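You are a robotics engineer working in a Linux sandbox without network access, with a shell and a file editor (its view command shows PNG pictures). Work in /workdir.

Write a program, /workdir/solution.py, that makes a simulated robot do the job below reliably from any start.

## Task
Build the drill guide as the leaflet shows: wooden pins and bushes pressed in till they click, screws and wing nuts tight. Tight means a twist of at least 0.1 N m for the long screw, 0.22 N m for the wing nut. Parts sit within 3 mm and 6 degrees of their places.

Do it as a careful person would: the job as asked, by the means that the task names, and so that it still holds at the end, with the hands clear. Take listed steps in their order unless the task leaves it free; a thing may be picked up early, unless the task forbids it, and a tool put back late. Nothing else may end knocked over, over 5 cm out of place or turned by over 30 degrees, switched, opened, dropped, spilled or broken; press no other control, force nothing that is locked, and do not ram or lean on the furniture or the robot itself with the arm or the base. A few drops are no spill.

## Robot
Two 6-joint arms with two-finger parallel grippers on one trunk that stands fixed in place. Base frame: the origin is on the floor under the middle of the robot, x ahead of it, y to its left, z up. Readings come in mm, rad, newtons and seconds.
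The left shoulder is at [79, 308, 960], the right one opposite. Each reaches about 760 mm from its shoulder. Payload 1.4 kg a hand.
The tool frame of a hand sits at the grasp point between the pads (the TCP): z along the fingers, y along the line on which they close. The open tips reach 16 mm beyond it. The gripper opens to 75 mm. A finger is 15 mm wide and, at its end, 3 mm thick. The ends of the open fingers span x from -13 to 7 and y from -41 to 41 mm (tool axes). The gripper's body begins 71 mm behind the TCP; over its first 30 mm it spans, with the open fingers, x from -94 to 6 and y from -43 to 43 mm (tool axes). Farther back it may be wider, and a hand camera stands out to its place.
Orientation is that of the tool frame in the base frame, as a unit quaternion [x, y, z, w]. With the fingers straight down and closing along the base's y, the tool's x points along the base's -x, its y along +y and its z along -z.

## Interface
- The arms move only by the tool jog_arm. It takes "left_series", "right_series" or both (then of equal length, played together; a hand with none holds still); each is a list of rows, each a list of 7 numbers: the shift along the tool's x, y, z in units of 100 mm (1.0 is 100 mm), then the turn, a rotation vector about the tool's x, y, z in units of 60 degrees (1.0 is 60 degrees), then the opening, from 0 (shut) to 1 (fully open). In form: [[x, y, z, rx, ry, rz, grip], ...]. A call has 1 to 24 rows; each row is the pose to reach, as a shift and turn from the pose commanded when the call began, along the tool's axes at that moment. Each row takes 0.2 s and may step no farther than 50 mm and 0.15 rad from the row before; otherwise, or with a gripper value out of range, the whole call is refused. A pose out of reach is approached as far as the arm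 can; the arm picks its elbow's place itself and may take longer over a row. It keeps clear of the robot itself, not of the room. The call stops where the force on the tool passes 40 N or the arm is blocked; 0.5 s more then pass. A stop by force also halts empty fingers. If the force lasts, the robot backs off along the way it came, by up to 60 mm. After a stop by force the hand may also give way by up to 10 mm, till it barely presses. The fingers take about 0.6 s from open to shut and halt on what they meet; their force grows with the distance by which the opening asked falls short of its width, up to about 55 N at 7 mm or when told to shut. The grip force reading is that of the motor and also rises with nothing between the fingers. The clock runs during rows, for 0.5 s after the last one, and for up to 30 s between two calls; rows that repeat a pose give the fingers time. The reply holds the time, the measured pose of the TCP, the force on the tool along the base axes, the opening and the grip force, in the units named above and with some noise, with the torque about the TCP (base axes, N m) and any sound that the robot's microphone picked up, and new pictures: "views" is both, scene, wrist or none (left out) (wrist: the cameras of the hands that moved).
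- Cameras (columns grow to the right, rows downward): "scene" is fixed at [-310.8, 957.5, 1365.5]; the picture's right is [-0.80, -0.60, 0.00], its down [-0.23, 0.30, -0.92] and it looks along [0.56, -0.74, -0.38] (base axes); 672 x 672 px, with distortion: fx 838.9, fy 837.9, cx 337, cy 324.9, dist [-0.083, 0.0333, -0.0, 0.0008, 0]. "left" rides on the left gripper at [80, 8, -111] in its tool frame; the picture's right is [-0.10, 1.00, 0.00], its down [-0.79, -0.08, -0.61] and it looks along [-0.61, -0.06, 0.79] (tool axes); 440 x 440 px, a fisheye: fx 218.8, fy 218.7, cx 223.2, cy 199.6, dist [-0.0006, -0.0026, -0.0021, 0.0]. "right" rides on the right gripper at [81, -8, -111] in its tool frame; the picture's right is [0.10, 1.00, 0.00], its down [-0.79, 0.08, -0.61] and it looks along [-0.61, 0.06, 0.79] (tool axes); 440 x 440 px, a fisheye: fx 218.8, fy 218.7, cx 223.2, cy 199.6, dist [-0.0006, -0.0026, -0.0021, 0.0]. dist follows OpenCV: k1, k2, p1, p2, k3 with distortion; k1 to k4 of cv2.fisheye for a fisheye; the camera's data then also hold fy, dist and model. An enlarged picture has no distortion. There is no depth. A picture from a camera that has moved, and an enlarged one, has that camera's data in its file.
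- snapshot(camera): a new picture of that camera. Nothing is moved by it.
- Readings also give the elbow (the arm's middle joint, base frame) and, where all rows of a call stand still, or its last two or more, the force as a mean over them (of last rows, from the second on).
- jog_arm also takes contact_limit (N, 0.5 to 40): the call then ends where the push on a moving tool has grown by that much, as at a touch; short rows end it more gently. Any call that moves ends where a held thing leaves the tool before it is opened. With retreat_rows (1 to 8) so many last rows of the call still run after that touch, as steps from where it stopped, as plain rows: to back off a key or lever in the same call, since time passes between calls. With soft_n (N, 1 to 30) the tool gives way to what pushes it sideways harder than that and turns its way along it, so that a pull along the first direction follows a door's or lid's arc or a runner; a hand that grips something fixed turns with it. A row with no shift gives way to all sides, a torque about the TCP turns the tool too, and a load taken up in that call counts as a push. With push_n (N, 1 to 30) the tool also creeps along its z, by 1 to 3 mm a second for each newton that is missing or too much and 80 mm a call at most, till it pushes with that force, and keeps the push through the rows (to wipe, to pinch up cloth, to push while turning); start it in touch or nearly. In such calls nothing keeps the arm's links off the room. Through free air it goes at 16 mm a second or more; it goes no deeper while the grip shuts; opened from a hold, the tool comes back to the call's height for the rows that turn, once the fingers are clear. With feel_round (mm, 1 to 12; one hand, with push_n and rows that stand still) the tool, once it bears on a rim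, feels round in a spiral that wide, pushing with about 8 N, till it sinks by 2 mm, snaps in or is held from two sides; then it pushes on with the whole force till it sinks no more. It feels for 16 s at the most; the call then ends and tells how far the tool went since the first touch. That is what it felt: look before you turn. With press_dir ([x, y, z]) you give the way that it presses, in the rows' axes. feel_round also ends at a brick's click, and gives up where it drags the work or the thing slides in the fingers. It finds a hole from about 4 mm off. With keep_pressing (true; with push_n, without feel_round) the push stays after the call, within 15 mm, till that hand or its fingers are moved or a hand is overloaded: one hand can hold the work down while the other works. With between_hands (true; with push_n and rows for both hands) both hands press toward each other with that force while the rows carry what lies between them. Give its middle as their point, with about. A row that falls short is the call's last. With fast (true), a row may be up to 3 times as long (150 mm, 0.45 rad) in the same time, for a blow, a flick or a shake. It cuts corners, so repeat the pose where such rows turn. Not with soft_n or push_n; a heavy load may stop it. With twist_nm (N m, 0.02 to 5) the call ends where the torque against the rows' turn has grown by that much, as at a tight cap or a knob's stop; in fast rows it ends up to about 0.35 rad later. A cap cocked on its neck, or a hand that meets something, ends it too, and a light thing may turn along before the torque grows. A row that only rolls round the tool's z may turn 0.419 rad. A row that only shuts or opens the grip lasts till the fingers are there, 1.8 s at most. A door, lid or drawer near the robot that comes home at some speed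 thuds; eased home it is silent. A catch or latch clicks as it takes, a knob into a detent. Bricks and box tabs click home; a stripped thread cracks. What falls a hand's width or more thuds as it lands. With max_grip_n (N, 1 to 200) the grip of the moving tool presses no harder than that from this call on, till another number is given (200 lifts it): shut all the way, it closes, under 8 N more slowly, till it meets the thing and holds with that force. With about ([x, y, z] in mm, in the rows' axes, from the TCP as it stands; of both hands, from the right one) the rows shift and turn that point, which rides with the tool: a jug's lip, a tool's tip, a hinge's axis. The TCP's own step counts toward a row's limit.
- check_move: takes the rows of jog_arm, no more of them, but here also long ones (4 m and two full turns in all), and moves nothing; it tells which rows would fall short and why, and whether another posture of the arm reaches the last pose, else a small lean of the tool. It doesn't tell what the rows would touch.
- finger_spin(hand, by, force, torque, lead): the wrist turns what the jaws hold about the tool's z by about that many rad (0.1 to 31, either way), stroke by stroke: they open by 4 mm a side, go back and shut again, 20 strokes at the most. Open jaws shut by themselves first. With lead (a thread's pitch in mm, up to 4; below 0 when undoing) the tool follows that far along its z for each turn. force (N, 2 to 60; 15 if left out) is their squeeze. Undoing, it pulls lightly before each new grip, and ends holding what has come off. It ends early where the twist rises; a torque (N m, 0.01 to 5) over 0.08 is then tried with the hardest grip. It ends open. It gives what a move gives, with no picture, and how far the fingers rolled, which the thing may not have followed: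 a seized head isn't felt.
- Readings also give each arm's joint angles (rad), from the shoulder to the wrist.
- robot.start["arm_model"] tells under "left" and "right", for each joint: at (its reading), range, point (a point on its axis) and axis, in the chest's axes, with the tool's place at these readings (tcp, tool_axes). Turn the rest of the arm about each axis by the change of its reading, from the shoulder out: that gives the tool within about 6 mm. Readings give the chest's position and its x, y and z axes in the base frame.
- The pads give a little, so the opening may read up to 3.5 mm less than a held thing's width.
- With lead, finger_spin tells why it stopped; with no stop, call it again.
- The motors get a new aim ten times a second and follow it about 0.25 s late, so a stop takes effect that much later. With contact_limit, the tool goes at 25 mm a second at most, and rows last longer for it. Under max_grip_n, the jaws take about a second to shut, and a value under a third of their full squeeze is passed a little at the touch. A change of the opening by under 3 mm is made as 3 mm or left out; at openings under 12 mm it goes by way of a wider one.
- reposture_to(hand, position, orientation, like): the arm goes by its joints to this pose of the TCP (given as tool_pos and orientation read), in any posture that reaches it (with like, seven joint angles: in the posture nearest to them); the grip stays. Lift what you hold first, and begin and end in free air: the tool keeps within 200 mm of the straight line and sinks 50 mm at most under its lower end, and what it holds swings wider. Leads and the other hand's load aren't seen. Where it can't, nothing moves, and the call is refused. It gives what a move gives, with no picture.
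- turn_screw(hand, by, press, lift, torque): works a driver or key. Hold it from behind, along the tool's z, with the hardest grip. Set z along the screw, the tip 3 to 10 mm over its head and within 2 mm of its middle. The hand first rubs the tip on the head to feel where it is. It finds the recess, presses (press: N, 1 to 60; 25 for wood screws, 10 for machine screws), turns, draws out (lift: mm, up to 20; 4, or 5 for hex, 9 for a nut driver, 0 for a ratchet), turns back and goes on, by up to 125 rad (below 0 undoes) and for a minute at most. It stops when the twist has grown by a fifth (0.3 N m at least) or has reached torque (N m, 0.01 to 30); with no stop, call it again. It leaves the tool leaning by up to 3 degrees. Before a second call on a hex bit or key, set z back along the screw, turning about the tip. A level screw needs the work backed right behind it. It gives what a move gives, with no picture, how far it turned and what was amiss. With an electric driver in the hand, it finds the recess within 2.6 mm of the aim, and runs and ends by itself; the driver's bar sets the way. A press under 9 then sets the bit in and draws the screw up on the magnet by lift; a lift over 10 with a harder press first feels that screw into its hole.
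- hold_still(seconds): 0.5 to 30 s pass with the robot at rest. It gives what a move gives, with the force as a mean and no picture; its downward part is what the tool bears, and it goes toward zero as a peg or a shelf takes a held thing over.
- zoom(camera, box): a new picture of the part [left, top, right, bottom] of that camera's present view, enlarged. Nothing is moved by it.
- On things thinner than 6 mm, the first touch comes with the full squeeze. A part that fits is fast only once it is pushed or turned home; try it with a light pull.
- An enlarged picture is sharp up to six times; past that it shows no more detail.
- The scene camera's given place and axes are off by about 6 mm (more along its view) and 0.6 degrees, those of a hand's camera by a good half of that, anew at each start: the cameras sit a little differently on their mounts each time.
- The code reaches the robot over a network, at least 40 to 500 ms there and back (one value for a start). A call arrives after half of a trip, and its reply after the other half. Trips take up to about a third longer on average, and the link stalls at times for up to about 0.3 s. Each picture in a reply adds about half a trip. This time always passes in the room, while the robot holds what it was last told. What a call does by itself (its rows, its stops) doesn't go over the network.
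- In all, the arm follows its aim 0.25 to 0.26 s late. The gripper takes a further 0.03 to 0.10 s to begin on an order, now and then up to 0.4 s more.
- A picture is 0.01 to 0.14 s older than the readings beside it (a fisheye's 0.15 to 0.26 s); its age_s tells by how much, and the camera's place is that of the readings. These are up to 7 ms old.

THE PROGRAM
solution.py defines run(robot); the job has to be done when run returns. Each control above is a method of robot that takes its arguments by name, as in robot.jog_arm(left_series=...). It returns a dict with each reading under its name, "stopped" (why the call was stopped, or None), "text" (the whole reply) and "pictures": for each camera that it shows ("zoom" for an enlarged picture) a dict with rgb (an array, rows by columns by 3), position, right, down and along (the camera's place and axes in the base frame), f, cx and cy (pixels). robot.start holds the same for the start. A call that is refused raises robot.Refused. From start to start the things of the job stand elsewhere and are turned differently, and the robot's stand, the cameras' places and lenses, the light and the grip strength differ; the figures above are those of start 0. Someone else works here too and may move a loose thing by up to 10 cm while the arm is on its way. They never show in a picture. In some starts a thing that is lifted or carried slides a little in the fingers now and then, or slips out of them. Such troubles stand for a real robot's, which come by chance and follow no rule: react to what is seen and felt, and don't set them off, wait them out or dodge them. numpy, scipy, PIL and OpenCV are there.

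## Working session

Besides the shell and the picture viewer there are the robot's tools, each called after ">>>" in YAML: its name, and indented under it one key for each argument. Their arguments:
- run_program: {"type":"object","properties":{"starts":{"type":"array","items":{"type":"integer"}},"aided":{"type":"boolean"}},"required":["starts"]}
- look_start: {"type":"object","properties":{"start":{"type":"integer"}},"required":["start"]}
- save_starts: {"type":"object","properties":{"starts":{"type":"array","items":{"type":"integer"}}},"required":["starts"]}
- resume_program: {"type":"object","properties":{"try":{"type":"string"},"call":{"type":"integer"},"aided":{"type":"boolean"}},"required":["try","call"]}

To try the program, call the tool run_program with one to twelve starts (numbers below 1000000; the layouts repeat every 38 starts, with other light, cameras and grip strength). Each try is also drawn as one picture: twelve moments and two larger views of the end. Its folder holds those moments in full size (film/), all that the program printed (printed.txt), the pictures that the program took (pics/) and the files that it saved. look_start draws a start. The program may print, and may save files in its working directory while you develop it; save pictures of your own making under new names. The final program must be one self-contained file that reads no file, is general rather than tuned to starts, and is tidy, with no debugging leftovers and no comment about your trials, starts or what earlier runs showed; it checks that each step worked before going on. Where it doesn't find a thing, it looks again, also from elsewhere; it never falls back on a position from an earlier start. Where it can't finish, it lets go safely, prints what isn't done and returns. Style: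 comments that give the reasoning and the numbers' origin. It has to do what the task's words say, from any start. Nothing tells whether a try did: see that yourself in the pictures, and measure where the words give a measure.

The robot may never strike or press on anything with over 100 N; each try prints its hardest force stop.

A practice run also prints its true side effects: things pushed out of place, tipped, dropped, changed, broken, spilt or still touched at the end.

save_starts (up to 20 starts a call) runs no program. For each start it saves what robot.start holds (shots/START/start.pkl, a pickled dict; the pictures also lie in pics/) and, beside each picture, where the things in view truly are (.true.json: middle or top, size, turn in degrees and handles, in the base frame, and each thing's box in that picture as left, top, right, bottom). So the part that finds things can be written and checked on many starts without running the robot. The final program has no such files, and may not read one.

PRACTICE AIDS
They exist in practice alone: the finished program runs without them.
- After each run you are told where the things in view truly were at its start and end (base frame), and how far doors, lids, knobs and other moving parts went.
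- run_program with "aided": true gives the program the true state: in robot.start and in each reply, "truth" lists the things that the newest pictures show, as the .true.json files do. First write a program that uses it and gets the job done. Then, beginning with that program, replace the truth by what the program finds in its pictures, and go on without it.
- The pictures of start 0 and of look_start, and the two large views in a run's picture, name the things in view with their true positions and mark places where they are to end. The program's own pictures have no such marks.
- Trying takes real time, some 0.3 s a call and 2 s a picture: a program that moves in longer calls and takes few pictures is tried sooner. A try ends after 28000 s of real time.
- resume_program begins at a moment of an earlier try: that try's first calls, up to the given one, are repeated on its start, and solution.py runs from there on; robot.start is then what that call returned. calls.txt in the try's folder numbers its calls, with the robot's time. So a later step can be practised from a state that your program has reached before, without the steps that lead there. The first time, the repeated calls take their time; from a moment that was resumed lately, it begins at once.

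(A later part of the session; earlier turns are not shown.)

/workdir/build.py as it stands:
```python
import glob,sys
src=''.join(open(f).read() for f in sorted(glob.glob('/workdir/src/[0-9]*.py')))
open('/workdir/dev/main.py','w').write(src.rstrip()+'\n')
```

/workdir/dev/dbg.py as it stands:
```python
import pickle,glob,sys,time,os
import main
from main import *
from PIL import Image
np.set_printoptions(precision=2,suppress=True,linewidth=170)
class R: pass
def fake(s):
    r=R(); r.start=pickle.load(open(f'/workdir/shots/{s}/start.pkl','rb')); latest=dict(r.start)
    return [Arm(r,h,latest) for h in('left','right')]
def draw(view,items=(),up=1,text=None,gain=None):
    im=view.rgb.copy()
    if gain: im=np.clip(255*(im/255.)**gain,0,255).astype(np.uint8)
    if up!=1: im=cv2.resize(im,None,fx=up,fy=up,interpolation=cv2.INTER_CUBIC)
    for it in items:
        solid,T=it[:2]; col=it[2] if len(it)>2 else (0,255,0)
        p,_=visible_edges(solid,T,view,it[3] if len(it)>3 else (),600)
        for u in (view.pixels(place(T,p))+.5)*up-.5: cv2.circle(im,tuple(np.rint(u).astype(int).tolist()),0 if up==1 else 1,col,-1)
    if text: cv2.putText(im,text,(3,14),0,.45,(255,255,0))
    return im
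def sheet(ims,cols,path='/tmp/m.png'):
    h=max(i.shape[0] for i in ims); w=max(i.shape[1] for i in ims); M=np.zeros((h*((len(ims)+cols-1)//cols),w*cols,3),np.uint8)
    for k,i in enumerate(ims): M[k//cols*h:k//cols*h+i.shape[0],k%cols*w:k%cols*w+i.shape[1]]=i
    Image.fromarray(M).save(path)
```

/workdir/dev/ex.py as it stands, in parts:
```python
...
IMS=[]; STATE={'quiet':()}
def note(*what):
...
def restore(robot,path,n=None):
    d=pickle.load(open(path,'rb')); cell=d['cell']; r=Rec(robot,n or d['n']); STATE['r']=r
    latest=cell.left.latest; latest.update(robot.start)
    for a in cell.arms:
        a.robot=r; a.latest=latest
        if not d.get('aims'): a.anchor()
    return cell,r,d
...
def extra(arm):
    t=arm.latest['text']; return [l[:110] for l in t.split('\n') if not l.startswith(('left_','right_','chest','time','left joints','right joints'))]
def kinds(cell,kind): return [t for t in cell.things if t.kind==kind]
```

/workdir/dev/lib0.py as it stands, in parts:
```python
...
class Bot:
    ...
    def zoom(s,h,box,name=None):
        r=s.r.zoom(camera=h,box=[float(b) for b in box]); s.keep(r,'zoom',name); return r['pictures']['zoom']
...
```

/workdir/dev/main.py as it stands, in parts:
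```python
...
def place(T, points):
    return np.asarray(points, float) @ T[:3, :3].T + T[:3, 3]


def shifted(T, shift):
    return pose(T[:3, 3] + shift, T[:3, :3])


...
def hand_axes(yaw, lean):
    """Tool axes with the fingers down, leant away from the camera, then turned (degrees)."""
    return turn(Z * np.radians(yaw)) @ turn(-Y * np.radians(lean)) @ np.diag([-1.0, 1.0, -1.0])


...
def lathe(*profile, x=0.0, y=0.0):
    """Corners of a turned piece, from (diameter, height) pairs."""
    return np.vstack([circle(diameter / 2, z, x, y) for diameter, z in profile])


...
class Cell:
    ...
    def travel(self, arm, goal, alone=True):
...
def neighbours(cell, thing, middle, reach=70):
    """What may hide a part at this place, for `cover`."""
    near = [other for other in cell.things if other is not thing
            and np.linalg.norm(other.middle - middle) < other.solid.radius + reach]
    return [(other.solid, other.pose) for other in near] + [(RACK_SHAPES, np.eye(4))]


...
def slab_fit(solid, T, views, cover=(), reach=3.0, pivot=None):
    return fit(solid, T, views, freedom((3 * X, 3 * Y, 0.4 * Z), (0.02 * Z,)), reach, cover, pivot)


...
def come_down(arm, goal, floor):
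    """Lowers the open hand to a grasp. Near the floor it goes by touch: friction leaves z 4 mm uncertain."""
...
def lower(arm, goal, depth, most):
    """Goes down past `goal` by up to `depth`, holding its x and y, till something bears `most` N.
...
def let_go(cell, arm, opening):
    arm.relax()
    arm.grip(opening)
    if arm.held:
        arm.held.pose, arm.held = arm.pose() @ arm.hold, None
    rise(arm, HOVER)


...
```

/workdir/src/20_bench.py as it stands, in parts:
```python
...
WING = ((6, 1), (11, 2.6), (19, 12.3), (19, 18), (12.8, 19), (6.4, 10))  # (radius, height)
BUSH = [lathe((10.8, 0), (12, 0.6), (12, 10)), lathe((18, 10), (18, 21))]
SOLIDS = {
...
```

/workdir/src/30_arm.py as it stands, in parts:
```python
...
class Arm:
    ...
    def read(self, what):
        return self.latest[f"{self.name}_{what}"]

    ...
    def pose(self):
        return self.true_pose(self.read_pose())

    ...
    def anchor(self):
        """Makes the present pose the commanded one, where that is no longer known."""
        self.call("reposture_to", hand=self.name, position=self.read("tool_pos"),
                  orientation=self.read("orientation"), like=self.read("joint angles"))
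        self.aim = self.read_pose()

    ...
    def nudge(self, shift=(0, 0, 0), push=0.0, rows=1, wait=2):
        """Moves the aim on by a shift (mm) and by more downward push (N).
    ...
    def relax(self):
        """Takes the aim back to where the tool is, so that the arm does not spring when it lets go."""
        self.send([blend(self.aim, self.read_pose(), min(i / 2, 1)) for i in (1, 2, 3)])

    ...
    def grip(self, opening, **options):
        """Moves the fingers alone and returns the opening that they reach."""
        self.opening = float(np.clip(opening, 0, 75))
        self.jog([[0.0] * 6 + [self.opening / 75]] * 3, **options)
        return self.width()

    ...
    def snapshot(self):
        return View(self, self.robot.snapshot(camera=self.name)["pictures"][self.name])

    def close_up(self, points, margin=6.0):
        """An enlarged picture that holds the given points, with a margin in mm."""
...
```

>>> resume_program:
  try: "014_start0"
  call: 87

```text
start 0: the program ran to its end; ended at 313 s after 121 calls; force stops 1, the hardest at 40 N; side effects: none; picture: runs/033_start0/film.png
truly, at the start (base frame, mm): guide fence middle [455.0, -112.0, 752.0], turned -90.0 degrees; bush plate middle [385.0, -112.0, 748.0], turned -90.0 degrees; stop block middle [357.0, -311.0, 752.0], turned -12.0 degrees; wide washer middle [475.0, -362.0, 753.0], turned -90.0 degrees; stop block middle [573.0, -484.0, 752.0], turned -83.0 degrees; wide washer middle [475.0, -422.0, 753.0], turned -90.0 degrees; index pin middle [348.0, 77.0, 762.0], turned 179.0 degrees; blue drill bush middle [454.0, 331.0, 752.0], turned -91.0 degrees; red drill bush middle [500.0, 321.0, 752.0], turned 64.0 degrees; blue drill bush middle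 [352.0, 36.0, 752.0], turned -68.0 degrees; red drill bush middle [598.0, 149.0, 752.0], turned 95.0 degrees; blue drill bush middle [599.0, 211.0, 752.0], turned -165.0 degrees; red drill bush middle [368.0, 247.0, 752.0], turned -107.0 degrees; blue drill bush middle [341.0, 180.0, 752.0], turned -114.0 degrees; locating pin middle [525.0, 288.0, 764.0], turned -90.0 degrees; long screw middle [329.0, 219.0, 744.0], turned 108.0 degrees
truly, at the end (base frame, mm): guide fence middle [455.0, -112.0, 752.0], turned -90.0 degrees; bush plate middle [385.0, -111.0, 748.0], turned -89.0 degrees; stop block middle [357.0, -311.0, 752.0], turned -12.0 degrees; wide washer middle [475.0, -362.0, 753.0], turned -90.0 degrees; stop block middle [573.0, -484.0, 752.0], turned -82.0 degrees; wide washer middle [475.0, -422.0, 753.0], turned -90.0 degrees; index pin middle [348.0, 77.0, 762.0], turned 179.0 degrees; blue drill bush middle [374.0, -15.0, 760.0], turned -80.0 degrees; red drill bush middle [371.0, -48.0, 755.0], turned 65.0 degrees; blue drill bush middle [352.0, 36.0, 752.0], turned -68.0 degrees; red drill bush middle [372.0, -112.0, 755.0], turned 89.0 degrees; blue drill bush middle [599.0, 211.0, 752.0], turned -165.0 degrees; red drill bush middle [368.0, 247.0, 752.0], turned -107.0 degrees; blue drill bush middle [341.0, 180.0, 752.0], turned -114.0 degrees; locating pin middle [525.0, 288.0, 764.0], turned -90.0 degrees; long screw middle [329.0, 219.0, 744.0], turned 108.0 degrees
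h [ 3.2 -1.9 11.3] [-0.7, 0.0, 12.1] []
[117] push [ 3.  -2.  11.9] [0.4, -0.3, 14.7] []
[118] push [ 3.  -2.1 12.2] [0.7, 0.1, 14.9] []
[120] push [-0.8 -0.6  8.7] [0.3, -0.2, -0.2] ['stops so far: 1, the hardest at 40 N']
[121] pic #5
[125] after 0.77 [0.  0.  1.7] #6
[125] grasp 0.51 left [   4.7    0.    26.4   -0.  -164.1   -0. ]
[128] grasp 1.02 left [   9.3    0.    26.8   -0.  -147.     0. ]
[141] in hand red bush 0.78 [ 0.5 -0.1  0.2] [-0.4  0.2  0.1] #9
[141] plate 0.82 [2.2 2.1 1.5] #10
[141] state a1 call 141
[149] depth 7.19 ['stops so far: 1, the hardest at 40 N'] #11
[150] push [ 2.8 -0.1  7.8] [0.0, -0.9, 6.2] ['stops so far: 1, the hardest at 40 N']
[151] push [ 3.8 -0.2  8.2] [1.3, -0.6, 9.2] ['stops so far: 1, the hardest at 40 N']
[152] push [ 4.7 -0.5  9.2] [-1.3, 2.3, 12.2] ['stops so far: 1, the hardest at 40 N']
[153] push [ 6.  -0.9  9.8] [-1.1, 2.3, 15.0] ['stops so far: 1, the hardest at 40 N']
[154] pic #12
[155] push [ 7.  -0.4 10.2] [1.0, 0.2, 17.8] ['stops so far: 1, the hardest at 40 N']
[156] push [ 7.8 -1.4 11.3] [0.1, -0.1, 21.6] ['stops so far: 1, the hardest at 40 N']
[157] push [ 9.3 -2.5 12.9] [-0.5, 1.2, 24.4] ['stops so far: 1, the hardest at 40 N']
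[158] push [ 9.8 -2.8 13.3] [1.5, -1.5, 23.4] ['stops so far: 1, the hardest at 40 N']
[159] pic #13
[163] after 0.26 [0.  0.  0.2] #14
[163] grasp 0.03 left [   3.     0.    26.7    0.  -169.8    0. ]
[176] in hand blue bush 0.85 [ 1.2 -0.3 -0.2] [-0.6 -1.3 -0. ] #16
[176] plate 0.90 [-4.8 -2.1  1.1] #17
[176] state a2 call 176
[186] depth 3.00 ['stops so far: 1, the hardest at 40 N'] #18
[188] felt [-0.5 -1.1  3.9] 290.30 ['the left tool went since the first touch: [0.0, 0.0, -0.2]', 'stops so far: 1, the hardest at 40 N'] #19
[195] push [ 0.3 -0.6  3.7] [0.0, 0.3, 8.9] ['stops so far: 1, the hardest at 40 N']
[196] push [ 0.8 -0.4  4.3] [-1.9, 2.4, 10.8] ['stops so far: 1, the hardest at 40 N']
[197] push [ 1.  -0.5  4.7] [-0.8, 1.6, 13.2] ['stops so far: 1, the hardest at 40 N']
[198] push [ 1.1 -0.6  4.9] [1.1, 0.3, 17.0] ['stops so far: 1, the hardest at 40 N']
[199] pic #20
[200] push [ 1.2 -0.9  5.3] [1.9, -1.0, 19.1] ['stops so far: 1, the hardest at 40 N']
[201] push [ 1.2 -1.1  5.5] [1.9, -1.4, 20.5] ['stops so far: 1, the hardest at 40 N']
[202] push [ 1.9 -1.1  6.1] [-0.5, 0.3, 23.3] ['stops so far: 1, the hardest at 40 N']
[203] push [ 2.6 -2.4  7.4] [-1.2, 1.6, 24.2] ['stops so far: 1, the hardest at 40 N']
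[204] pic #21
[208] after 0.11 [0.  0.  1.6] #22
```

```bash
cd /workdir && head -22 runs/033_start0/printed.txt | cut -c1-200; grep -v NOTE runs/033_start0/log.txt | sed -n 22,36p | sed 's/"left joints allow[^]]*]//' | cut -c1-330; grep -c heard runs/033_start0/log.txt
```

```text
[89] grasp 0.00 left [   4.4    0.    26.4   -0.  -165.    -0. ]
[102] in hand red bush 0.87 [ 1.1 -0.  -0.5] [ 0.1 -1.2  0.1] #1
[102] plate 0.82 [2.8 3.5 1.3] #2
[102] state a0 call 102
[110] depth 9.66 [] #3
[111] push [ 1.5 -1.6  9.9] [-0.1, -0.9, 5.8] []
[112] push [ 1.9 -1.6 10.3] [0.1, 1.2, 6.7] []
[113] push [ 2.3 -1.8 10.8] [0.0, 1.2, 10.1] []
[114] push [ 2.4 -2.1 11.1] [1.5, -2.7, 7.9] []
[115] pic #4
[116] push [ 3.2 -1.9 11.3] [-0.7, 0.0, 12.1] []
[117] push [ 3.  -2.  11.9] [0.4, -0.3, 14.7] []
[118] push [ 3.  -2.1 12.2] [0.7, 0.1, 14.9] []
[120] push [-0.8 -0.6  8.7] [0.3, -0.2, -0.2] ['stops so far: 1, the hardest at 40 N']
[121] pic #5
[125] after 0.77 [0.  0.  1.7] #6
[125] grasp 0.51 left [   4.7    0.    26.4   -0.  -164.1   -0. ]
[128] grasp 1.02 left [   9.3    0.    26.8   -0.  -147.     0. ]
[141] in hand red bush 0.78 [ 0.5 -0.1  0.2] [-0.4  0.2  0.1] #9
[141] plate 0.82 [2.2 2.1 1.5] #10
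[141] state a1 call 141
[149] depth 7.19 ['stops so far: 1, the hardest at 40 N'] #11
109 jog_arm l n=2 [0.8, 0.2, 2.0, -0.1, 0.1, -0.0, 0.0] {} -> t=166.2 p=[370.5, -51.1, 774.7] F=[2.5, -2.6, 4.2] T=[-0.03, -0.03, 0.04] w=16.4/55.7 {}
110 zoom l
111 jog_arm l n=3 [6.4, 4.5, 7.1, -1.1, 1.1, 0.3, 0.0] {} -> t=167.7 p=[370.1, -51.0, 774.4] F=[-0.1, -0.9, 5.8] T=[-0.01, -0.08, -0.01] w=16.4/54.6 {}
112 jog_arm l n=3 [6.3, 4.4, 7.1, -1.1, 1.1, 0.3, 0.0] {} -> t=169.0 p=[369.6, -51.0, 774.0] F=[0.1, 1.2, 6.7] T=[-0.03, -0.02, 0.0] w=16.4/55.1 {}
113 jog_arm l n=3 [6.3, 4.3, 7.1, -1.0, 1.1, 0.3, 0.0] {} -> t=170.3 p=[369.2, -50.8, 773.5] F=[0.0, 1.2, 10.1] T=[-0.07, 0.02, 0.0] w=16.4/54.8 {}
114 jog_arm l n=3 [6.1, 4.3, 7.1, -1.1, 1.1, 0.3, 0.0] {} -> t=171.6 p=[369.2, -50.5, 773.1] F=[1.5, -2.7, 7.9] T=[0.02, -0.03, 0.0] w=16.4/55.3 {}
115 zoom l
116 jog_arm l n=3 [6.1, 4.3, 7.1, -1.1, 1.1, 0.3, 0.0] {} -> t=173.1 p=[368.3, -50.7, 772.9] F=[-0.7, 0.0, 12.1] T=[-0.02, 0.01, 0.02] w=16.4/55.0 {}
117 jog_arm l n=3 [6.0, 4.2, 7.1, -1.1, 1.0, 0.3, 0.0] {} -> t=174.4 p=[368.5, -50.6, 772.4] F=[0.4, -0.3, 14.7] T=[-0.05, 0.03, -0.01] w=16.4/55.4 {}
118 jog_arm l n=3 [5.8, 4.1, 7.1, -1.0, 1.0, 0.3, 0.0] {} -> t=175.7 p=[368.5, -50.5, 772.0] F=[0.7, 0.1, 14.9] T=[-0.05, -0.01, 0.03] w=16.4/55.0 {}
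119 jog_arm l n=3 [5.8, 4.1, 7.1, -1.0, 1.0, 0.3, 0.0] {} -> t=176.6 p=[371.9, -52.2, 775.2] F=[1.6, -1.5, 0.5] T=[-0.03, -0.02, 0.01] w=16.4/55.4 {'stopped': 'stopped in row 1 (left hand): the force on the tool passed its limit at 40 N (the readings are from after the stop); the commanded pose is now the measured one', , 'stops
120 reposture_to l n=0  {'hand': 'left', 'position': [371.9, -52.2, 775.2], 'orientation': [0.0, 0.992, 0.002, 0.126], 'like': [0.845, 0.909, 0.0, 1.316, 0.749, 1.761, 0.829]} -> t=177.4 p=[372.4, -52.0, 775.7] F=[0.3, -0.2, -0.2] T=[0.04, 0.01, 0.02] w=16.4/55.2 {'stops so far': '1, the hardest at 40 N'}
121 zoom l
122 jog_arm l n=3 [0.0, 0.0, 0.0, 0.0, 0.0, 0.0, 0.0] {} -> t=179.0 p=[372.4, -52.0, 775.5] F=[0.3, 0.2, 0.1] T=[0.01, 0.03, 0.02] w=16.4/55.1 {, 'stops so far': '1, the hardest at 40 N'}
123 jog_arm l n=3 [0.0, 0.0, 0.0, 0.0, 0.0, 0.0, 28.0] {} -> t=180.5 p=[372.0, -52.3, 775.5] F=[1.0, -0.2, 0.4] T=[0.01, -0.01, -0.01] w=28.5/0.1 {, 'stops so far': '1, the hardest at 40 N'}
0
```

View /workdir/runs/033_start0/m.png

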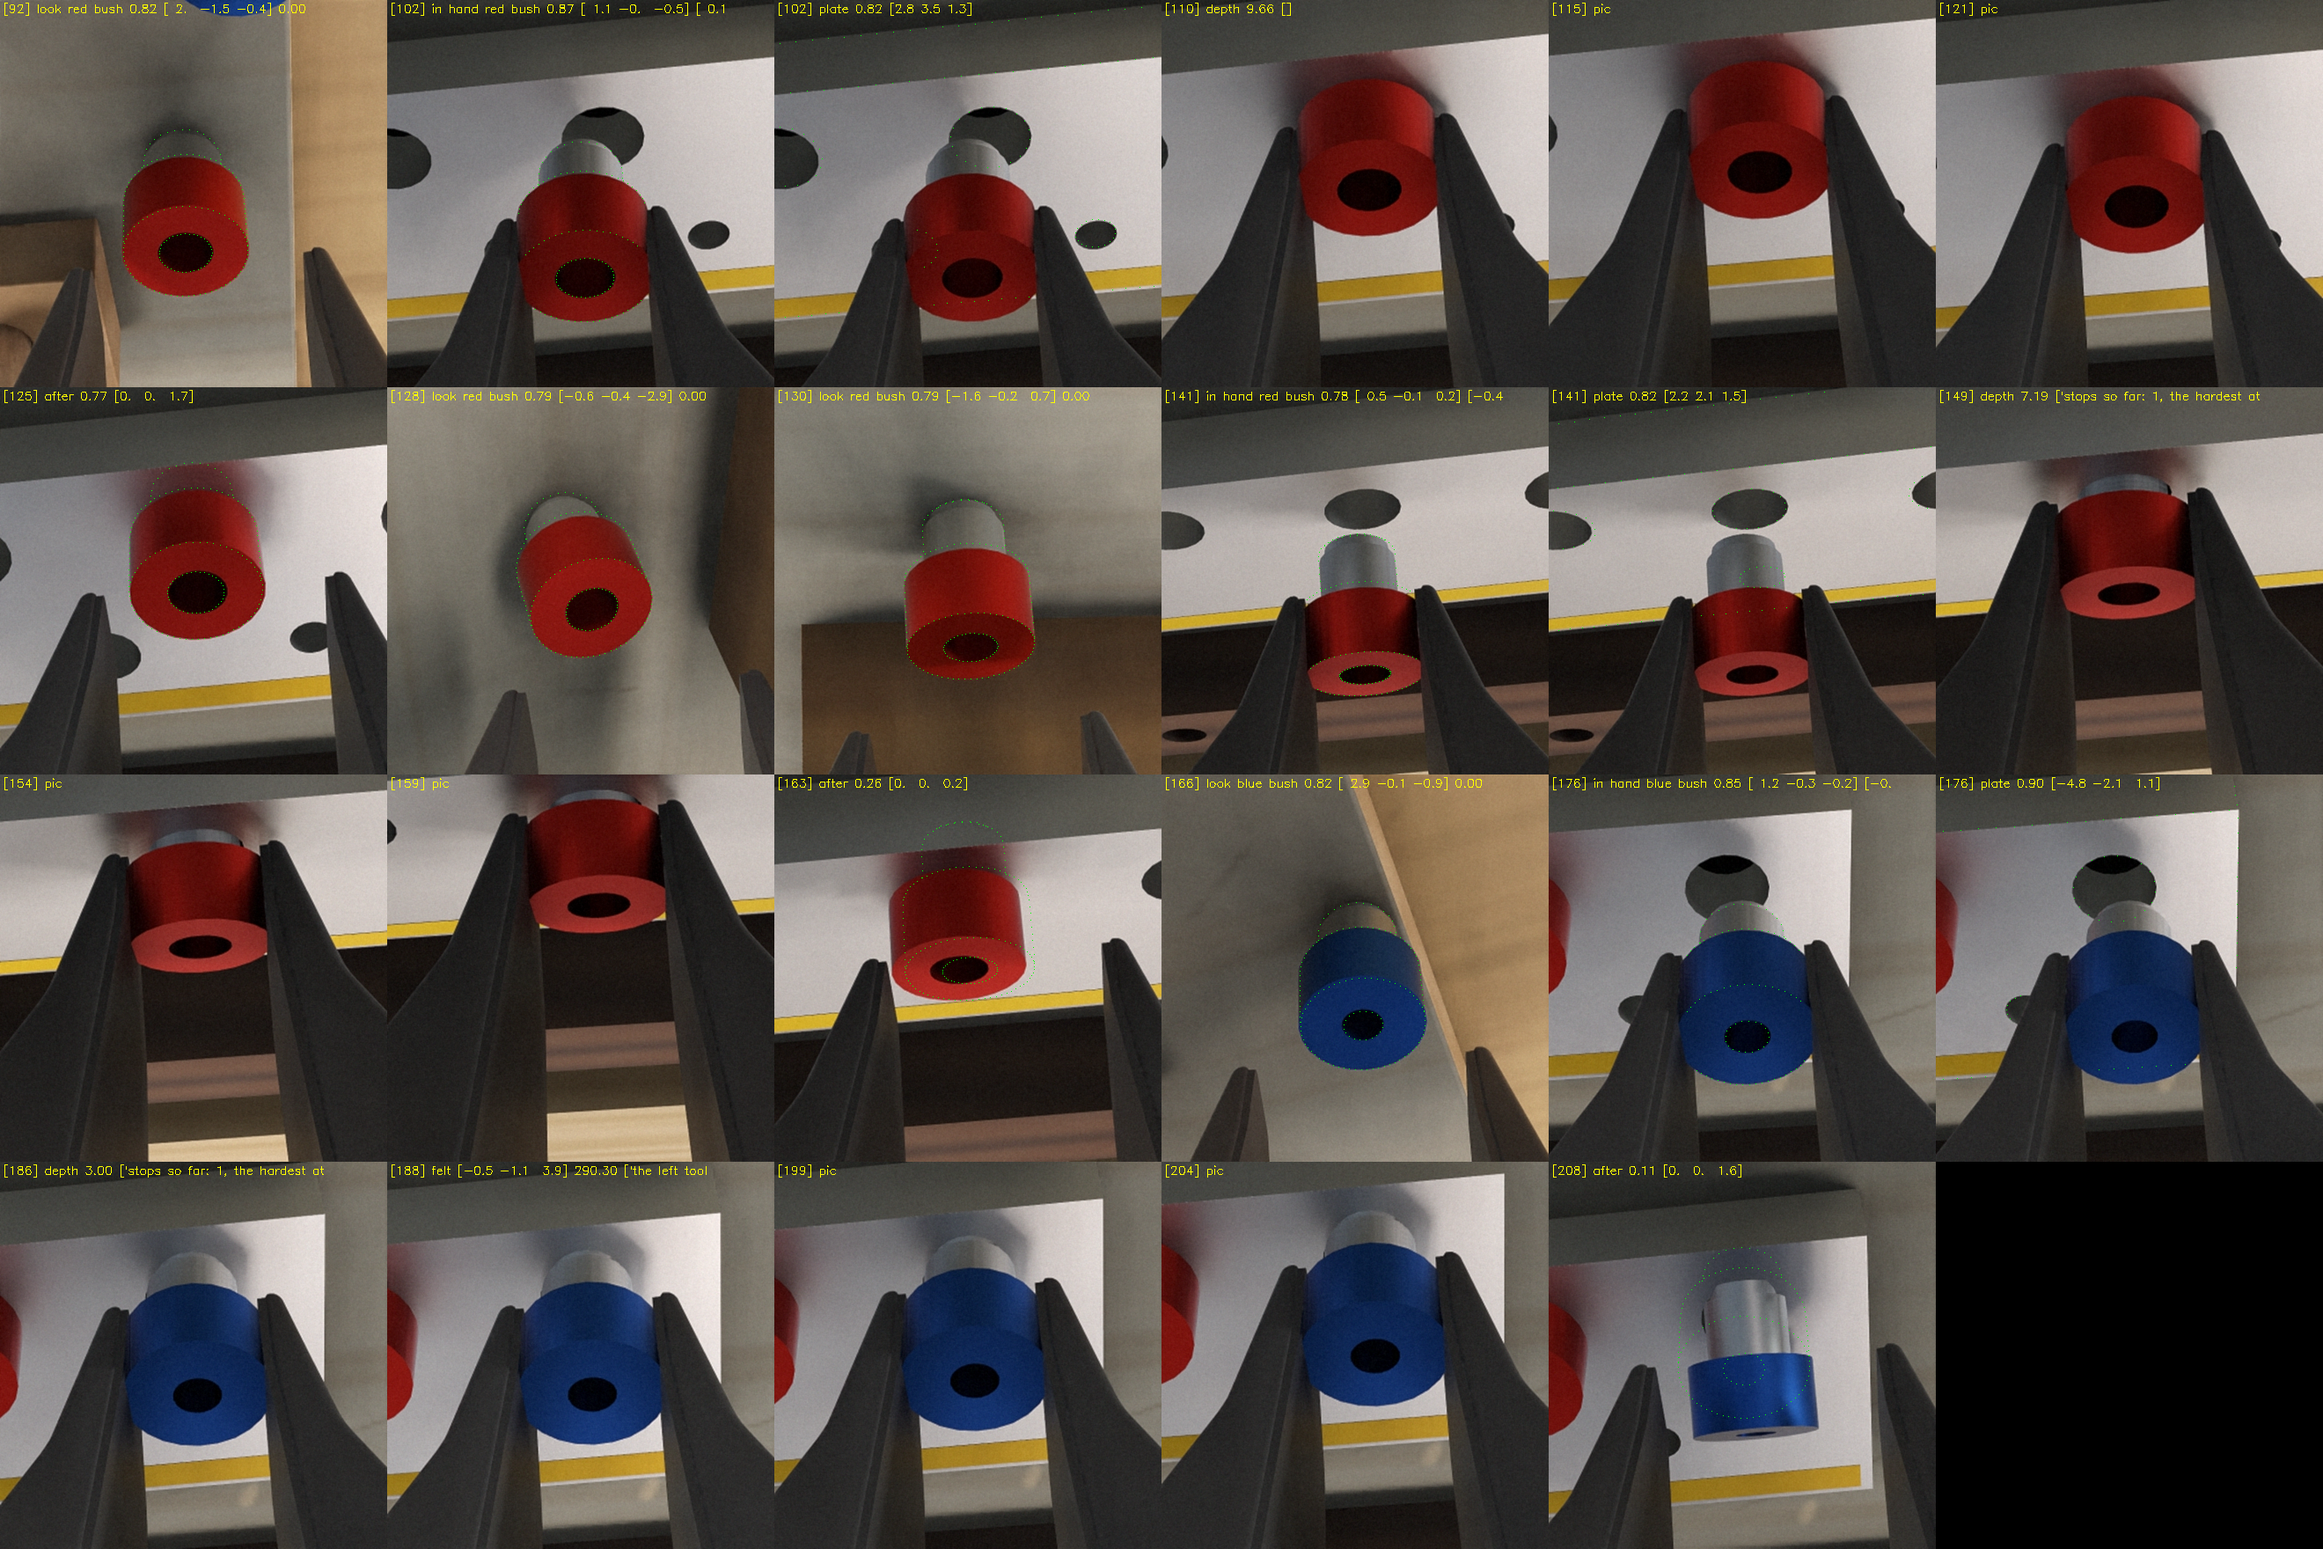

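```bash
cd /workdir && ls runs/033_start0/pics | grep png | tr '\n' ' '; python - <<'E'
import cv2,glob,numpy as np
f=sorted(glob.glob('/workdir/runs/033_start0/pics/*zoom.png'))
print(len(f),cv2.imread(f[0]).shape)
def crop(i,x,y,h=60):
    im=cv2.imread(f[i]); s=im.shape[0]/392; x,y,h=int(x*s),int(y*s),int(h*s); return cv2.resize(im[max(y-h,0):y+h,x-h:x+h],(600,600),interpolation=cv2.INTER_CUBIC)
cv2.imwrite('/tmp/m.png',np.hstack([crop(8,200,160),crop(-1,200,150),crop(-5,200,120)]))
E
```

```text
108_zoom.png 114_zoom.png 126_zoom.png 135_zoom.png 141_zoom.png 147_zoom.png 152_zoom.png 156_zoom.png 158_zoom.png 171_zoom.png 179_zoom.png 185_zoom.png 190_zoom.png 195_zoom.png 198_zoom.png 210_zoom.png 220_zoom.png 223_zoom.png 234_zoom.png 240_zoom.png 244_zoom.png 21 (440, 440, 3)
```

View /tmp/m.png

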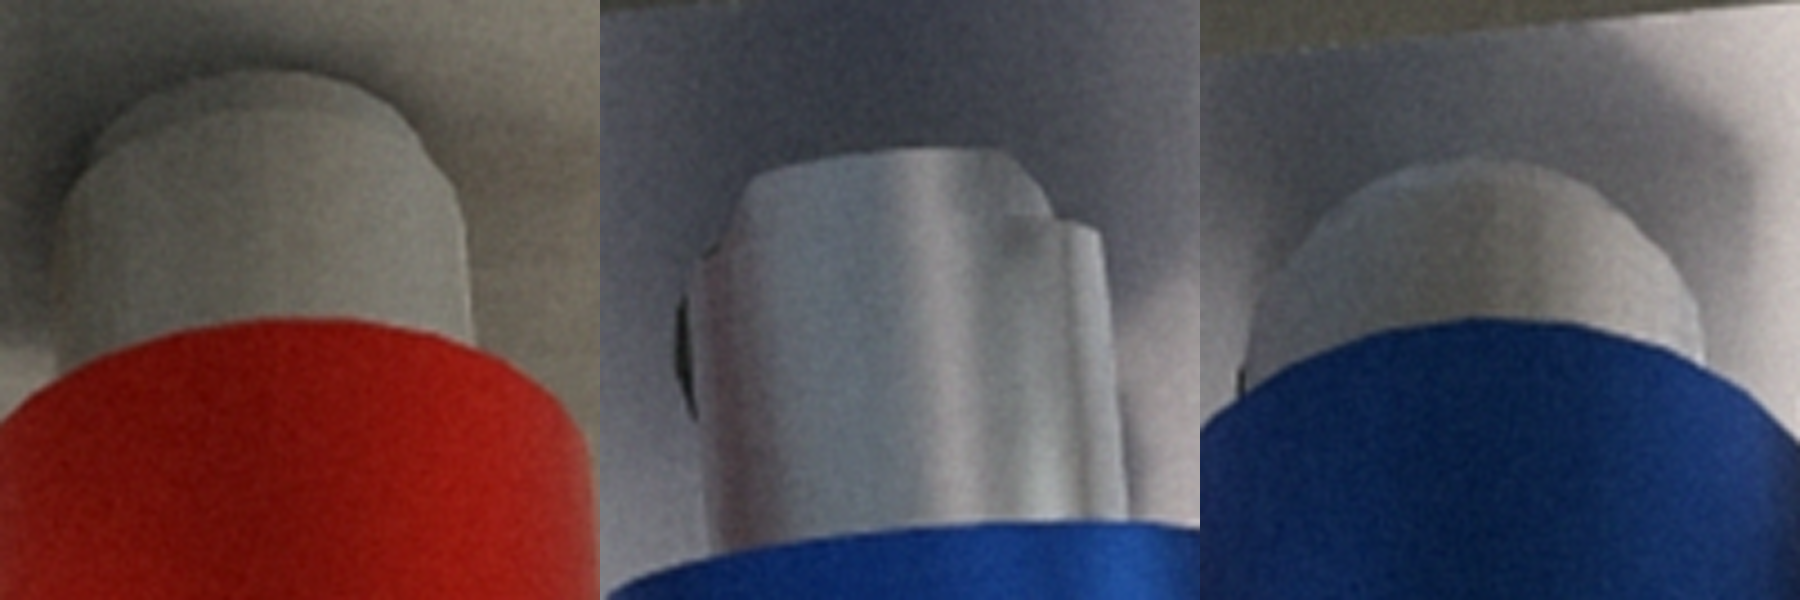

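```bash
cd /workdir && python - <<'E'
p='dev/ex.py'; s=open(p).read()
s=s.replace("if not d.get('aims'): a.anchor()","if n or not d.get('aims'): a.anchor()")
open(p,'w').write(s)
p='src/20_bench.py'; s=open(p).read()
s=s.replace("BUSH = [lathe((10.8, 0), (12, 0.6), (12, 10)), lathe((18, 10), (18, 21))]","BUSH = [lathe((8.2, 0), (9.3, 0.8), (9.3, 2.3)), lathe((12, 2.3), (12, 10)), lathe((18, 10), (18, 21))]")
open(p,'w').write(s)
E
python build.py; cat > solution.py <<'E'
import sys; sys.path.insert(0,'/workdir/dev')
from ex import *
STATE['quiet']=('lower','look','grip')
def run(robot):
  try:
    cell,r,d=restore(robot,'/workdir/runs/033_start0/a1.pk',163); plate=kinds(cell,'plate')[0]; arm=cell.left; arm.held=None; arm.opening=28
    reds=kinds(cell,'red bush')[:2]
    for b,y in zip(reds,(64,0)): b.pose=plate.pose@pose((-13,y,2))
    class Any:
        def best(s,*a): return 0,None
    for bush,forces in ((reds[0],(0,)),(reds[1],(0,6,10,15,20,26))):
        for f in forces:
            ax=hand_axes(-20,18); goal=pose(place(bush.pose,17*Z)-ax@(0,0,10),ax); arm.opening=28
            cell.travel(arm,shifted(goal,20*Z)); v=arm.snapshot(); plate.pose,s=slab_fit(plate.solid,plate.pose,[v],neighbours(cell,plate,plate.middle))
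            for b,y in zip(reds,(64,0)): b.pose=plate.pose@pose((-13,y,2))
            goal=pose(place(bush.pose,18*Z)-ax@(0,0,10),ax); come_down(arm,goal,700); w=arm.grip(0); G=arm.pose()
            def pic(): return arm.close_up([place(bush.pose,10*Z),place(bush.pose,32*Z)],24)
            if f: lower(arm,G,14,f); note('pushed',f,(arm.pose()-G)[:3,3],arm.read('contact_force'),extra(arm),(pic(),)); arm.relax()
            for k in range(4): arm.nudge(3*Z); print('  up',(arm.pose()-G)[:3,3],arm.read('contact_force'),extra(arm))
            note('pulled',f,w,(pic(),)); lower(arm,G,3,2.5); let_go(cell,arm,28)
  finally: sheet(IMS,6,'m.png')
E
```

```text
(no output)
```

>>> resume_program:
  try: "033_start0"
  call: 163

```text
start 0: the program ran to its end; ended at 540 s after 261 calls; force stops 1, the hardest at 40 N; side effects: none; picture: runs/034_start0/film.png
truly, at the start (base frame, mm): guide fence middle [455.0, -112.0, 752.0], turned -90.0 degrees; bush plate middle [385.0, -112.0, 748.0], turned -90.0 degrees; stop block middle [357.0, -311.0, 752.0], turned -12.0 degrees; wide washer middle [475.0, -362.0, 753.0], turned -90.0 degrees; stop block middle [573.0, -484.0, 752.0], turned -83.0 degrees; wide washer middle [475.0, -422.0, 753.0], turned -90.0 degrees; index pin middle [348.0, 77.0, 762.0], turned 179.0 degrees; blue drill bush middle [454.0, 331.0, 752.0], turned -91.0 degrees; red drill bush middle [500.0, 321.0, 752.0], turned 64.0 degrees; blue drill bush middle [352.0, 36.0, 752.0], turned -68.0 degrees; red drill bush middle [598.0, 149.0, 752.0], turned 95.0 degrees; blue drill bush middle [599.0, 211.0, 752.0], turned -165.0 degrees; red drill bush middle [368.0, 247.0, 752.0], turned -107.0 degrees; blue drill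 bush middle [341.0, 180.0, 752.0], turned -114.0 degrees; locating pin middle [525.0, 288.0, 764.0], turned -90.0 degrees; long screw middle [329.0, 219.0, 744.0], turned 108.0 degrees
truly, at the end (base frame, mm): guide fence middle [455.0, -112.0, 752.0], turned -90.0 degrees; bush plate middle [387.0, -111.0, 748.0], turned -90.0 degrees; stop block middle [357.0, -311.0, 752.0], turned -12.0 degrees; wide washer middle [475.0, -362.0, 753.0], turned -90.0 degrees; stop block middle [573.0, -484.0, 752.0], turned -82.0 degrees; wide washer middle [475.0, -422.0, 753.0], turned -90.0 degrees; index pin middle [348.0, 77.0, 762.0], turned 179.0 degrees; blue drill bush middle [454.0, 331.0, 752.0], turned -91.0 degrees; red drill bush middle [374.0, -47.0, 755.0], turned 56.0 degrees; blue drill bush middle [352.0, 36.0, 752.0], turned -68.0 degrees; red drill bush middle [373.0, -111.0, 755.0], turned 84.0 degrees; blue drill bush middle [599.0, 211.0, 752.0], turned -165.0 degrees; red drill bush middle [368.0, 247.0, 752.0], turned -107.0 degrees; blue drill bush middle [341.0, 180.0, 752.0], turned -114.0 degrees; locating pin middle [525.0, 288.0, 764.0], turned -90.0 degrees; long screw middle [329.0, 219.0, 744.0], turned 108.0 degrees
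 so far: 1, the hardest at 40 N']
  up [0.2 0.2 0.3] [1.2, -1.0, 2.4] ['stops so far: 1, the hardest at 40 N']
  up [0.2 0.2 0.5] [2.0, -1.9, 0.8] ['stops so far: 1, the hardest at 40 N']
  up [-0.   0.   0.5] [0.9, -0.7, 0.4] ['stops so far: 1, the hardest at 40 N']
[213] pulled 0 16.40 #1
[242] pushed 6 [ 0.3  0.  -0.4] [-0.8, 1.7, 9.4] ['stops so far: 1, the hardest at 40 N'] #2
  up [ 0.  -0.7  1.2] [0.4, 0.1, -0.2] ['stops so far: 1, the hardest at 40 N']
  up [ 0.3 -0.5  1.5] [-0.4, 0.5, -1.8] ['stops so far: 1, the hardest at 40 N']
  up [ 0.1 -0.5  2.9] [0.4, 0.4, -1.6] ['stops so far: 1, the hardest at 40 N']
  up [-0.1 -0.9  8.5] [-5.8, 9.4, -0.5] ['stops so far: 1, the hardest at 40 N']
[248] pulled 6 16.40 #3
[284] pushed 10 [-0.1  0.6 -1.9] [2.4, -3.2, 14.0] ['stops so far: 1, the hardest at 40 N'] #4
  up [ 1.4 -0.3  2.7] [-1.1, 2.8, -0.2] ['stops so far: 1, the hardest at 40 N']
  up [ 0.9 -0.5  3.5] [-0.9, 2.4, -0.9] ['stops so far: 1, the hardest at 40 N']
  up [ 1.1 -0.4  5.6] [-1.3, 2.8, -0.7] ['stops so far: 1, the hardest at 40 N']
  up [ 0.9 -0.7  7.6] [-0.2, -0.6, -0.9] ['stops so far: 1, the hardest at 40 N']
[290] pulled 10 16.40 #5
[323] pushed 15 [-1.6  0.7 -3.3] [0.8, 1.0, 22.0] ['stops so far: 1, the hardest at 40 N'] #6
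  up [ 1.2 -0.5  1.1] [-0.1, 0.6, -0.4] ['stops so far: 1, the hardest at 40 N']
  up [ 1.3 -0.2  2.1] [-1.6, 1.5, -1.0] ['stops so far: 1, the hardest at 40 N']
  up [ 1.3 -0.1  3.2] [0.4, 1.9, -1.4] ['stops so far: 1, the hardest at 40 N']
  up [ 1.1 -0.1  4.4] [0.5, -0.1, -0.8] ['stops so far: 1, the hardest at 40 N']
[329] pulled 15 16.40 #7
[369] pushed 20 [-3.5  2.9 -5.7] [1.2, -1.1, 23.6] ['stops so far: 1, the hardest at 40 N'] #8
  up [ 1.6 -0.2  1.4] [-1.7, 2.8, 0.4] ['stops so far: 1, the hardest at 40 N']
  up [1.7 0.  2. ] [-0.2, 2.4, -0.3] ['stops so far: 1, the hardest at 40 N']
  up [ 1.2 -0.   2.6] [-0.4, 1.9, -1.1] ['stops so far: 1, the hardest at 40 N']
  up [1.3 0.3 3.4] [0.0, 1.5, -1.3] ['stops so far: 1, the hardest at 40 N']
[375] pulled 20 16.40 #9
[410] pushed 26 [ -6.1   4.8 -11. ] [-1.0, 3.0, 29.4] ['stops so far: 1, the hardest at 40 N'] #10
  up [ 0.2 -0.2  0.4] [-1.3, 3.0, 1.9] ['stops so far: 1, the hardest at 40 N']
  up [ 0.4 -0.2  0.4] [-1.5, 3.4, 0.6] ['stops so far: 1, the hardest at 40 N']
  up [ 0.4 -0.   1.2] [1.5, -0.6, 0.5] ['stops so far: 1, the hardest at 40 N']
  up [-0.3  0.   1.8] [-1.1, 2.3, -0.9] ['stops so far: 1, the hardest at 40 N']
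[416] pulled 26 16.40 #11
```

```bash
cd /workdir && head -8 runs/034_start0/printed.txt | cut -c1-150; sed -n 1,70p runs/034_start0/log.txt | sed 's/{"left joints allow.*//' | cut -c1-200 | sed -n 4,40p
```

```text
  up [0.1 0.1 0.2] [-0.6, 0.2, 3.2] ['stops so far: 1, the hardest at 40 N']
  up [-0.   0.1  0.2] [0.3, -0.1, 2.7] ['stops so far: 1, the hardest at 40 N']
  up [-0.1  0.1  0.3] [0.0, 1.0, 0.9] ['stops so far: 1, the hardest at 40 N']
  up [-1.   1.2  0.8] [-0.7, 1.6, -1.2] ['stops so far: 1, the hardest at 40 N']
[187] pulled 0 16.40 #0
  up [-0.1  0.   0.2] [1.1, -1.0, 3.1] ['stops so far: 1, the hardest at 40 N']
  up [0.2 0.2 0.3] [1.2, -1.0, 2.4] ['stops so far: 1, the hardest at 40 N']
  up [0.2 0.2 0.5] [2.0, -1.9, 0.8] ['stops so far: 1, the hardest at 40 N']
167 snapshot l
168 jog_arm l n=6 [6.3, -1.5, 13.3, -0.0, 0.0, 0.0, 28.0] {} -> t=245.7 p=[369.6, -52.0, 780.1] F=[-0.2, -0.2, 1.2] T=[0.03, 0.03, 0.03] w=27.6/0.1 
169 jog_arm l n=3 [0.4, 0.6, -0.1, -0.1, 0.1, 0.0, 28.0] {} -> t=246.9 p=[369.6, -52.0, 780.0] F=[0.1, -0.1, 0.5] T=[0.01, 0.02, 0.02] w=27.6/0.1 
170 jog_arm l n=3 [0.4, 0.6, -0.1, -0.1, 0.1, 0.0, 28.0] {} -> t=248.2 p=[368.3, -50.6, 778.3] F=[0.0, -0.5, -0.7] T=[0.01, 0.0, 0.03] w=27.6/0.1 
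171 jog_arm l n=3 [-0.9, -0.2, 0.3, 0.0, -0.2, -0.1, 28.0] {} -> t=249.5 p=[368.7, -50.3, 778.2] F=[-1.0, 0.5, 0.3] T=[0.02, -0.03, 0.02] w=27.6/0.0 
172 jog_arm l n=3 [-0.7, -0.5, 0.2, 0.1, -0.2, -0.1, 28.0] {} -> t=250.8 p=[368.7, -50.7, 777.9] F=[-0.9, 1.7, 0.1] T=[-0.02, 0.02, 0.0] w=27.6/0.0 
173 jog_arm l n=3 [-0.6, -0.2, 0.2, 0.0, -0.1, -0.0, 28.0] {} -> t=252.1 p=[368.8, -50.8, 777.9] F=[-1.9, 1.4, 0.7] T=[0.01, 0.0, 0.01] w=27.6/0.0 
  NOTE [173] lower [ 0.5 -0.4 -4.9] 0.00
174 jog_arm l n=2 [0.3, -0.1, 2.0, 0.0, -0.1, -0.0, 28.0] {} -> t=253.2 p=[369.8, -51.6, 776.6] F=[-2.3, 2.3, 1.1] T=[0.0, 0.02, 0.03] w=27.6/0.1 
  NOTE [174] lower [-0.5  0.4 -3.6] 0.40
175 jog_arm l n=2 [1.0, 0.1, 1.8, -0.0, 0.1, 0.0, 28.0] {} -> t=254.3 p=[370.2, -52.7, 776.1] F=[0.1, 1.7, 0.8] T=[0.03, 0.0, 0.01] w=27.6/0.1 
  NOTE [175] lower [-0.9  1.5 -3. ] 0.10
176 jog_arm l n=2 [1.5, 0.7, 1.6, -0.2, 0.2, 0.1, 28.0] {} -> t=255.4 p=[370.7, -52.8, 775.6] F=[0.7, -0.8, 1.9] T=[0.07, 0.05, 0.01] w=27.6/0.0 
  NOTE [176] lower [-1.3  1.6 -2.6] 1.20
177 jog_arm l n=2 [1.8, 0.6, 1.5, -0.1, 0.3, 0.1, 28.0] {} -> t=256.4 p=[370.7, -52.8, 775.5] F=[-2.5, 1.6, 1.8] T=[-0.04, 0.01, -0.02] w=27.6/0.0 
  NOTE [177] lower [-1.3  1.6 -2.5] 1.10
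178 jog_arm l n=2 [1.8, 0.6, 1.5, -0.1, 0.3, 0.1, 28.0] {} -> t=257.5 p=[370.8, -52.7, 775.5] F=[1.9, -0.9, 2.2] T=[0.02, 0.06, -0.02] w=27.6/0.1 
  NOTE [178] lower [-1.4  1.5 -2.5] 1.50
179 jog_arm l n=2 [1.8, 0.5, 1.5, -0.1, 0.3, 0.1, 28.0] {} -> t=258.6 p=[370.8, -52.7, 775.4] F=[1.0, -0.6, 2.9] T=[0.01, 0.0, 0.02] w=27.6/0.1 
  NOTE [179] lower [-1.4  1.5 -2.4] 2.20
180 jog_arm l n=2 [4.7, 1.8, 1.5, -0.4, 0.9, 0.2, 28.0] {} -> t=259.7 p=[370.8, -52.3, 775.1] F=[-1.1, 0.8, 2.0] T=[-0.03, 0.01, 0.02] w=27.6/0.1 
  NOTE [180] lower [-1.4  1.1 -2.1] 1.30
181 jog_arm l n=2 [1.7, 0.3, 1.5, -0.1, 0.3, 0.1, 28.0] {} -> t=260.8 p=[370.2, -52.7, 775.0] F=[-1.9, 1.1, 4.3] T=[-0.09, -0.01, -0.01] w=27.6/0.1 
  NOTE [181] lower [-0.8  1.5 -2. ] 3.60
182 jog_arm l n=3 [0.0, 0.0, 0.0, 0.0, 0.0, 0.0, 0.0] {} -> t=262.3 p=[370.2, -52.4, 775.0] F=[-1.1, 1.1, 3.4] T=[-0.02, -0.01, 0.0] w=16.4/55.3 
183 jog_arm l n=3 [-0.9, 0.1, -2.9, 0.0, 0.0, 0.0, 0.0] {} -> t=263.6 p=[370.3, -52.3, 775.2] F=[-0.6, 0.2, 3.2] T=[0.0, -0.03, 0.0] w=16.4/54.7 
184 jog_arm l n=3 [-0.9, 0.1, -2.9, 0.0, 0.0, 0.0, 0.0] {} -> t=264.9 p=[370.2, -52.3, 775.2] F=[0.3, -0.1, 2.7] T=[-0.08, -0.05, 0.01] w=16.4/54.8 
185 jog_arm l n=3 [-0.9, 0.1, -2.9, 0.0, 0.0, 0.0, 0.0] {} -> t=266.1 p=[370.1, -52.3, 775.3] F=[0.0, 1.0, 0.9] T=[-0.05, -0.03, 0.0] w=16.4/55.0 
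186 jog_arm l n=3 [-0.9, 0.1, -2.9, 0.0, 0.0, 0.0, 0.0] {} -> t=267.4 p=[369.2, -51.2, 775.8] F=[-0.7, 1.6, -1.2] T=[-0.07, -0.06, 0.04] w=16.4/54.8 
187 zoom l
  NOTE [187] pulled 0 16.40 #0
  NOTE [187] lower [ 1.  -1.2 -0.8] 0.00
188 jog_arm l n=2 [-0.3, -0.6, 2.2, 0.1, -0.2, -0.1, 0.0] {} -> t=268.8 p=[368.7, -51.3, 775.6] F=[2.0, -2.1, 0.9] T=[-0.05, 0.03, -0.01] w=16.4/55.0 
  NOTE [188] lower [ 1.5 -1.1 -0.6] 2.10
189 jog_arm l n=2 [2.5, 0.9, 2.5, -0.2, 0.4, 0.0, 0.0] {} -> t=269.9 p=[369.3, -50.8, 775.4] F=[-0.8, -0.5, 1.6] T=[-0.05, -0.03, 0.02] w=16.4/55.2 
  NOTE [189] lower [ 0.9 -1.6 -0.4] 2.80
190 jog_arm l n=3 [-11.8, -5.5, -6.0, 1.1, -2.1, -0.6, 0.0] {} -> t=271.2 p=[370.1, -50.9, 776.7] F=[2.2, -3.4, -0.2] T=[0.0, 0.05, 0.05] w=16.4/55.1 
```

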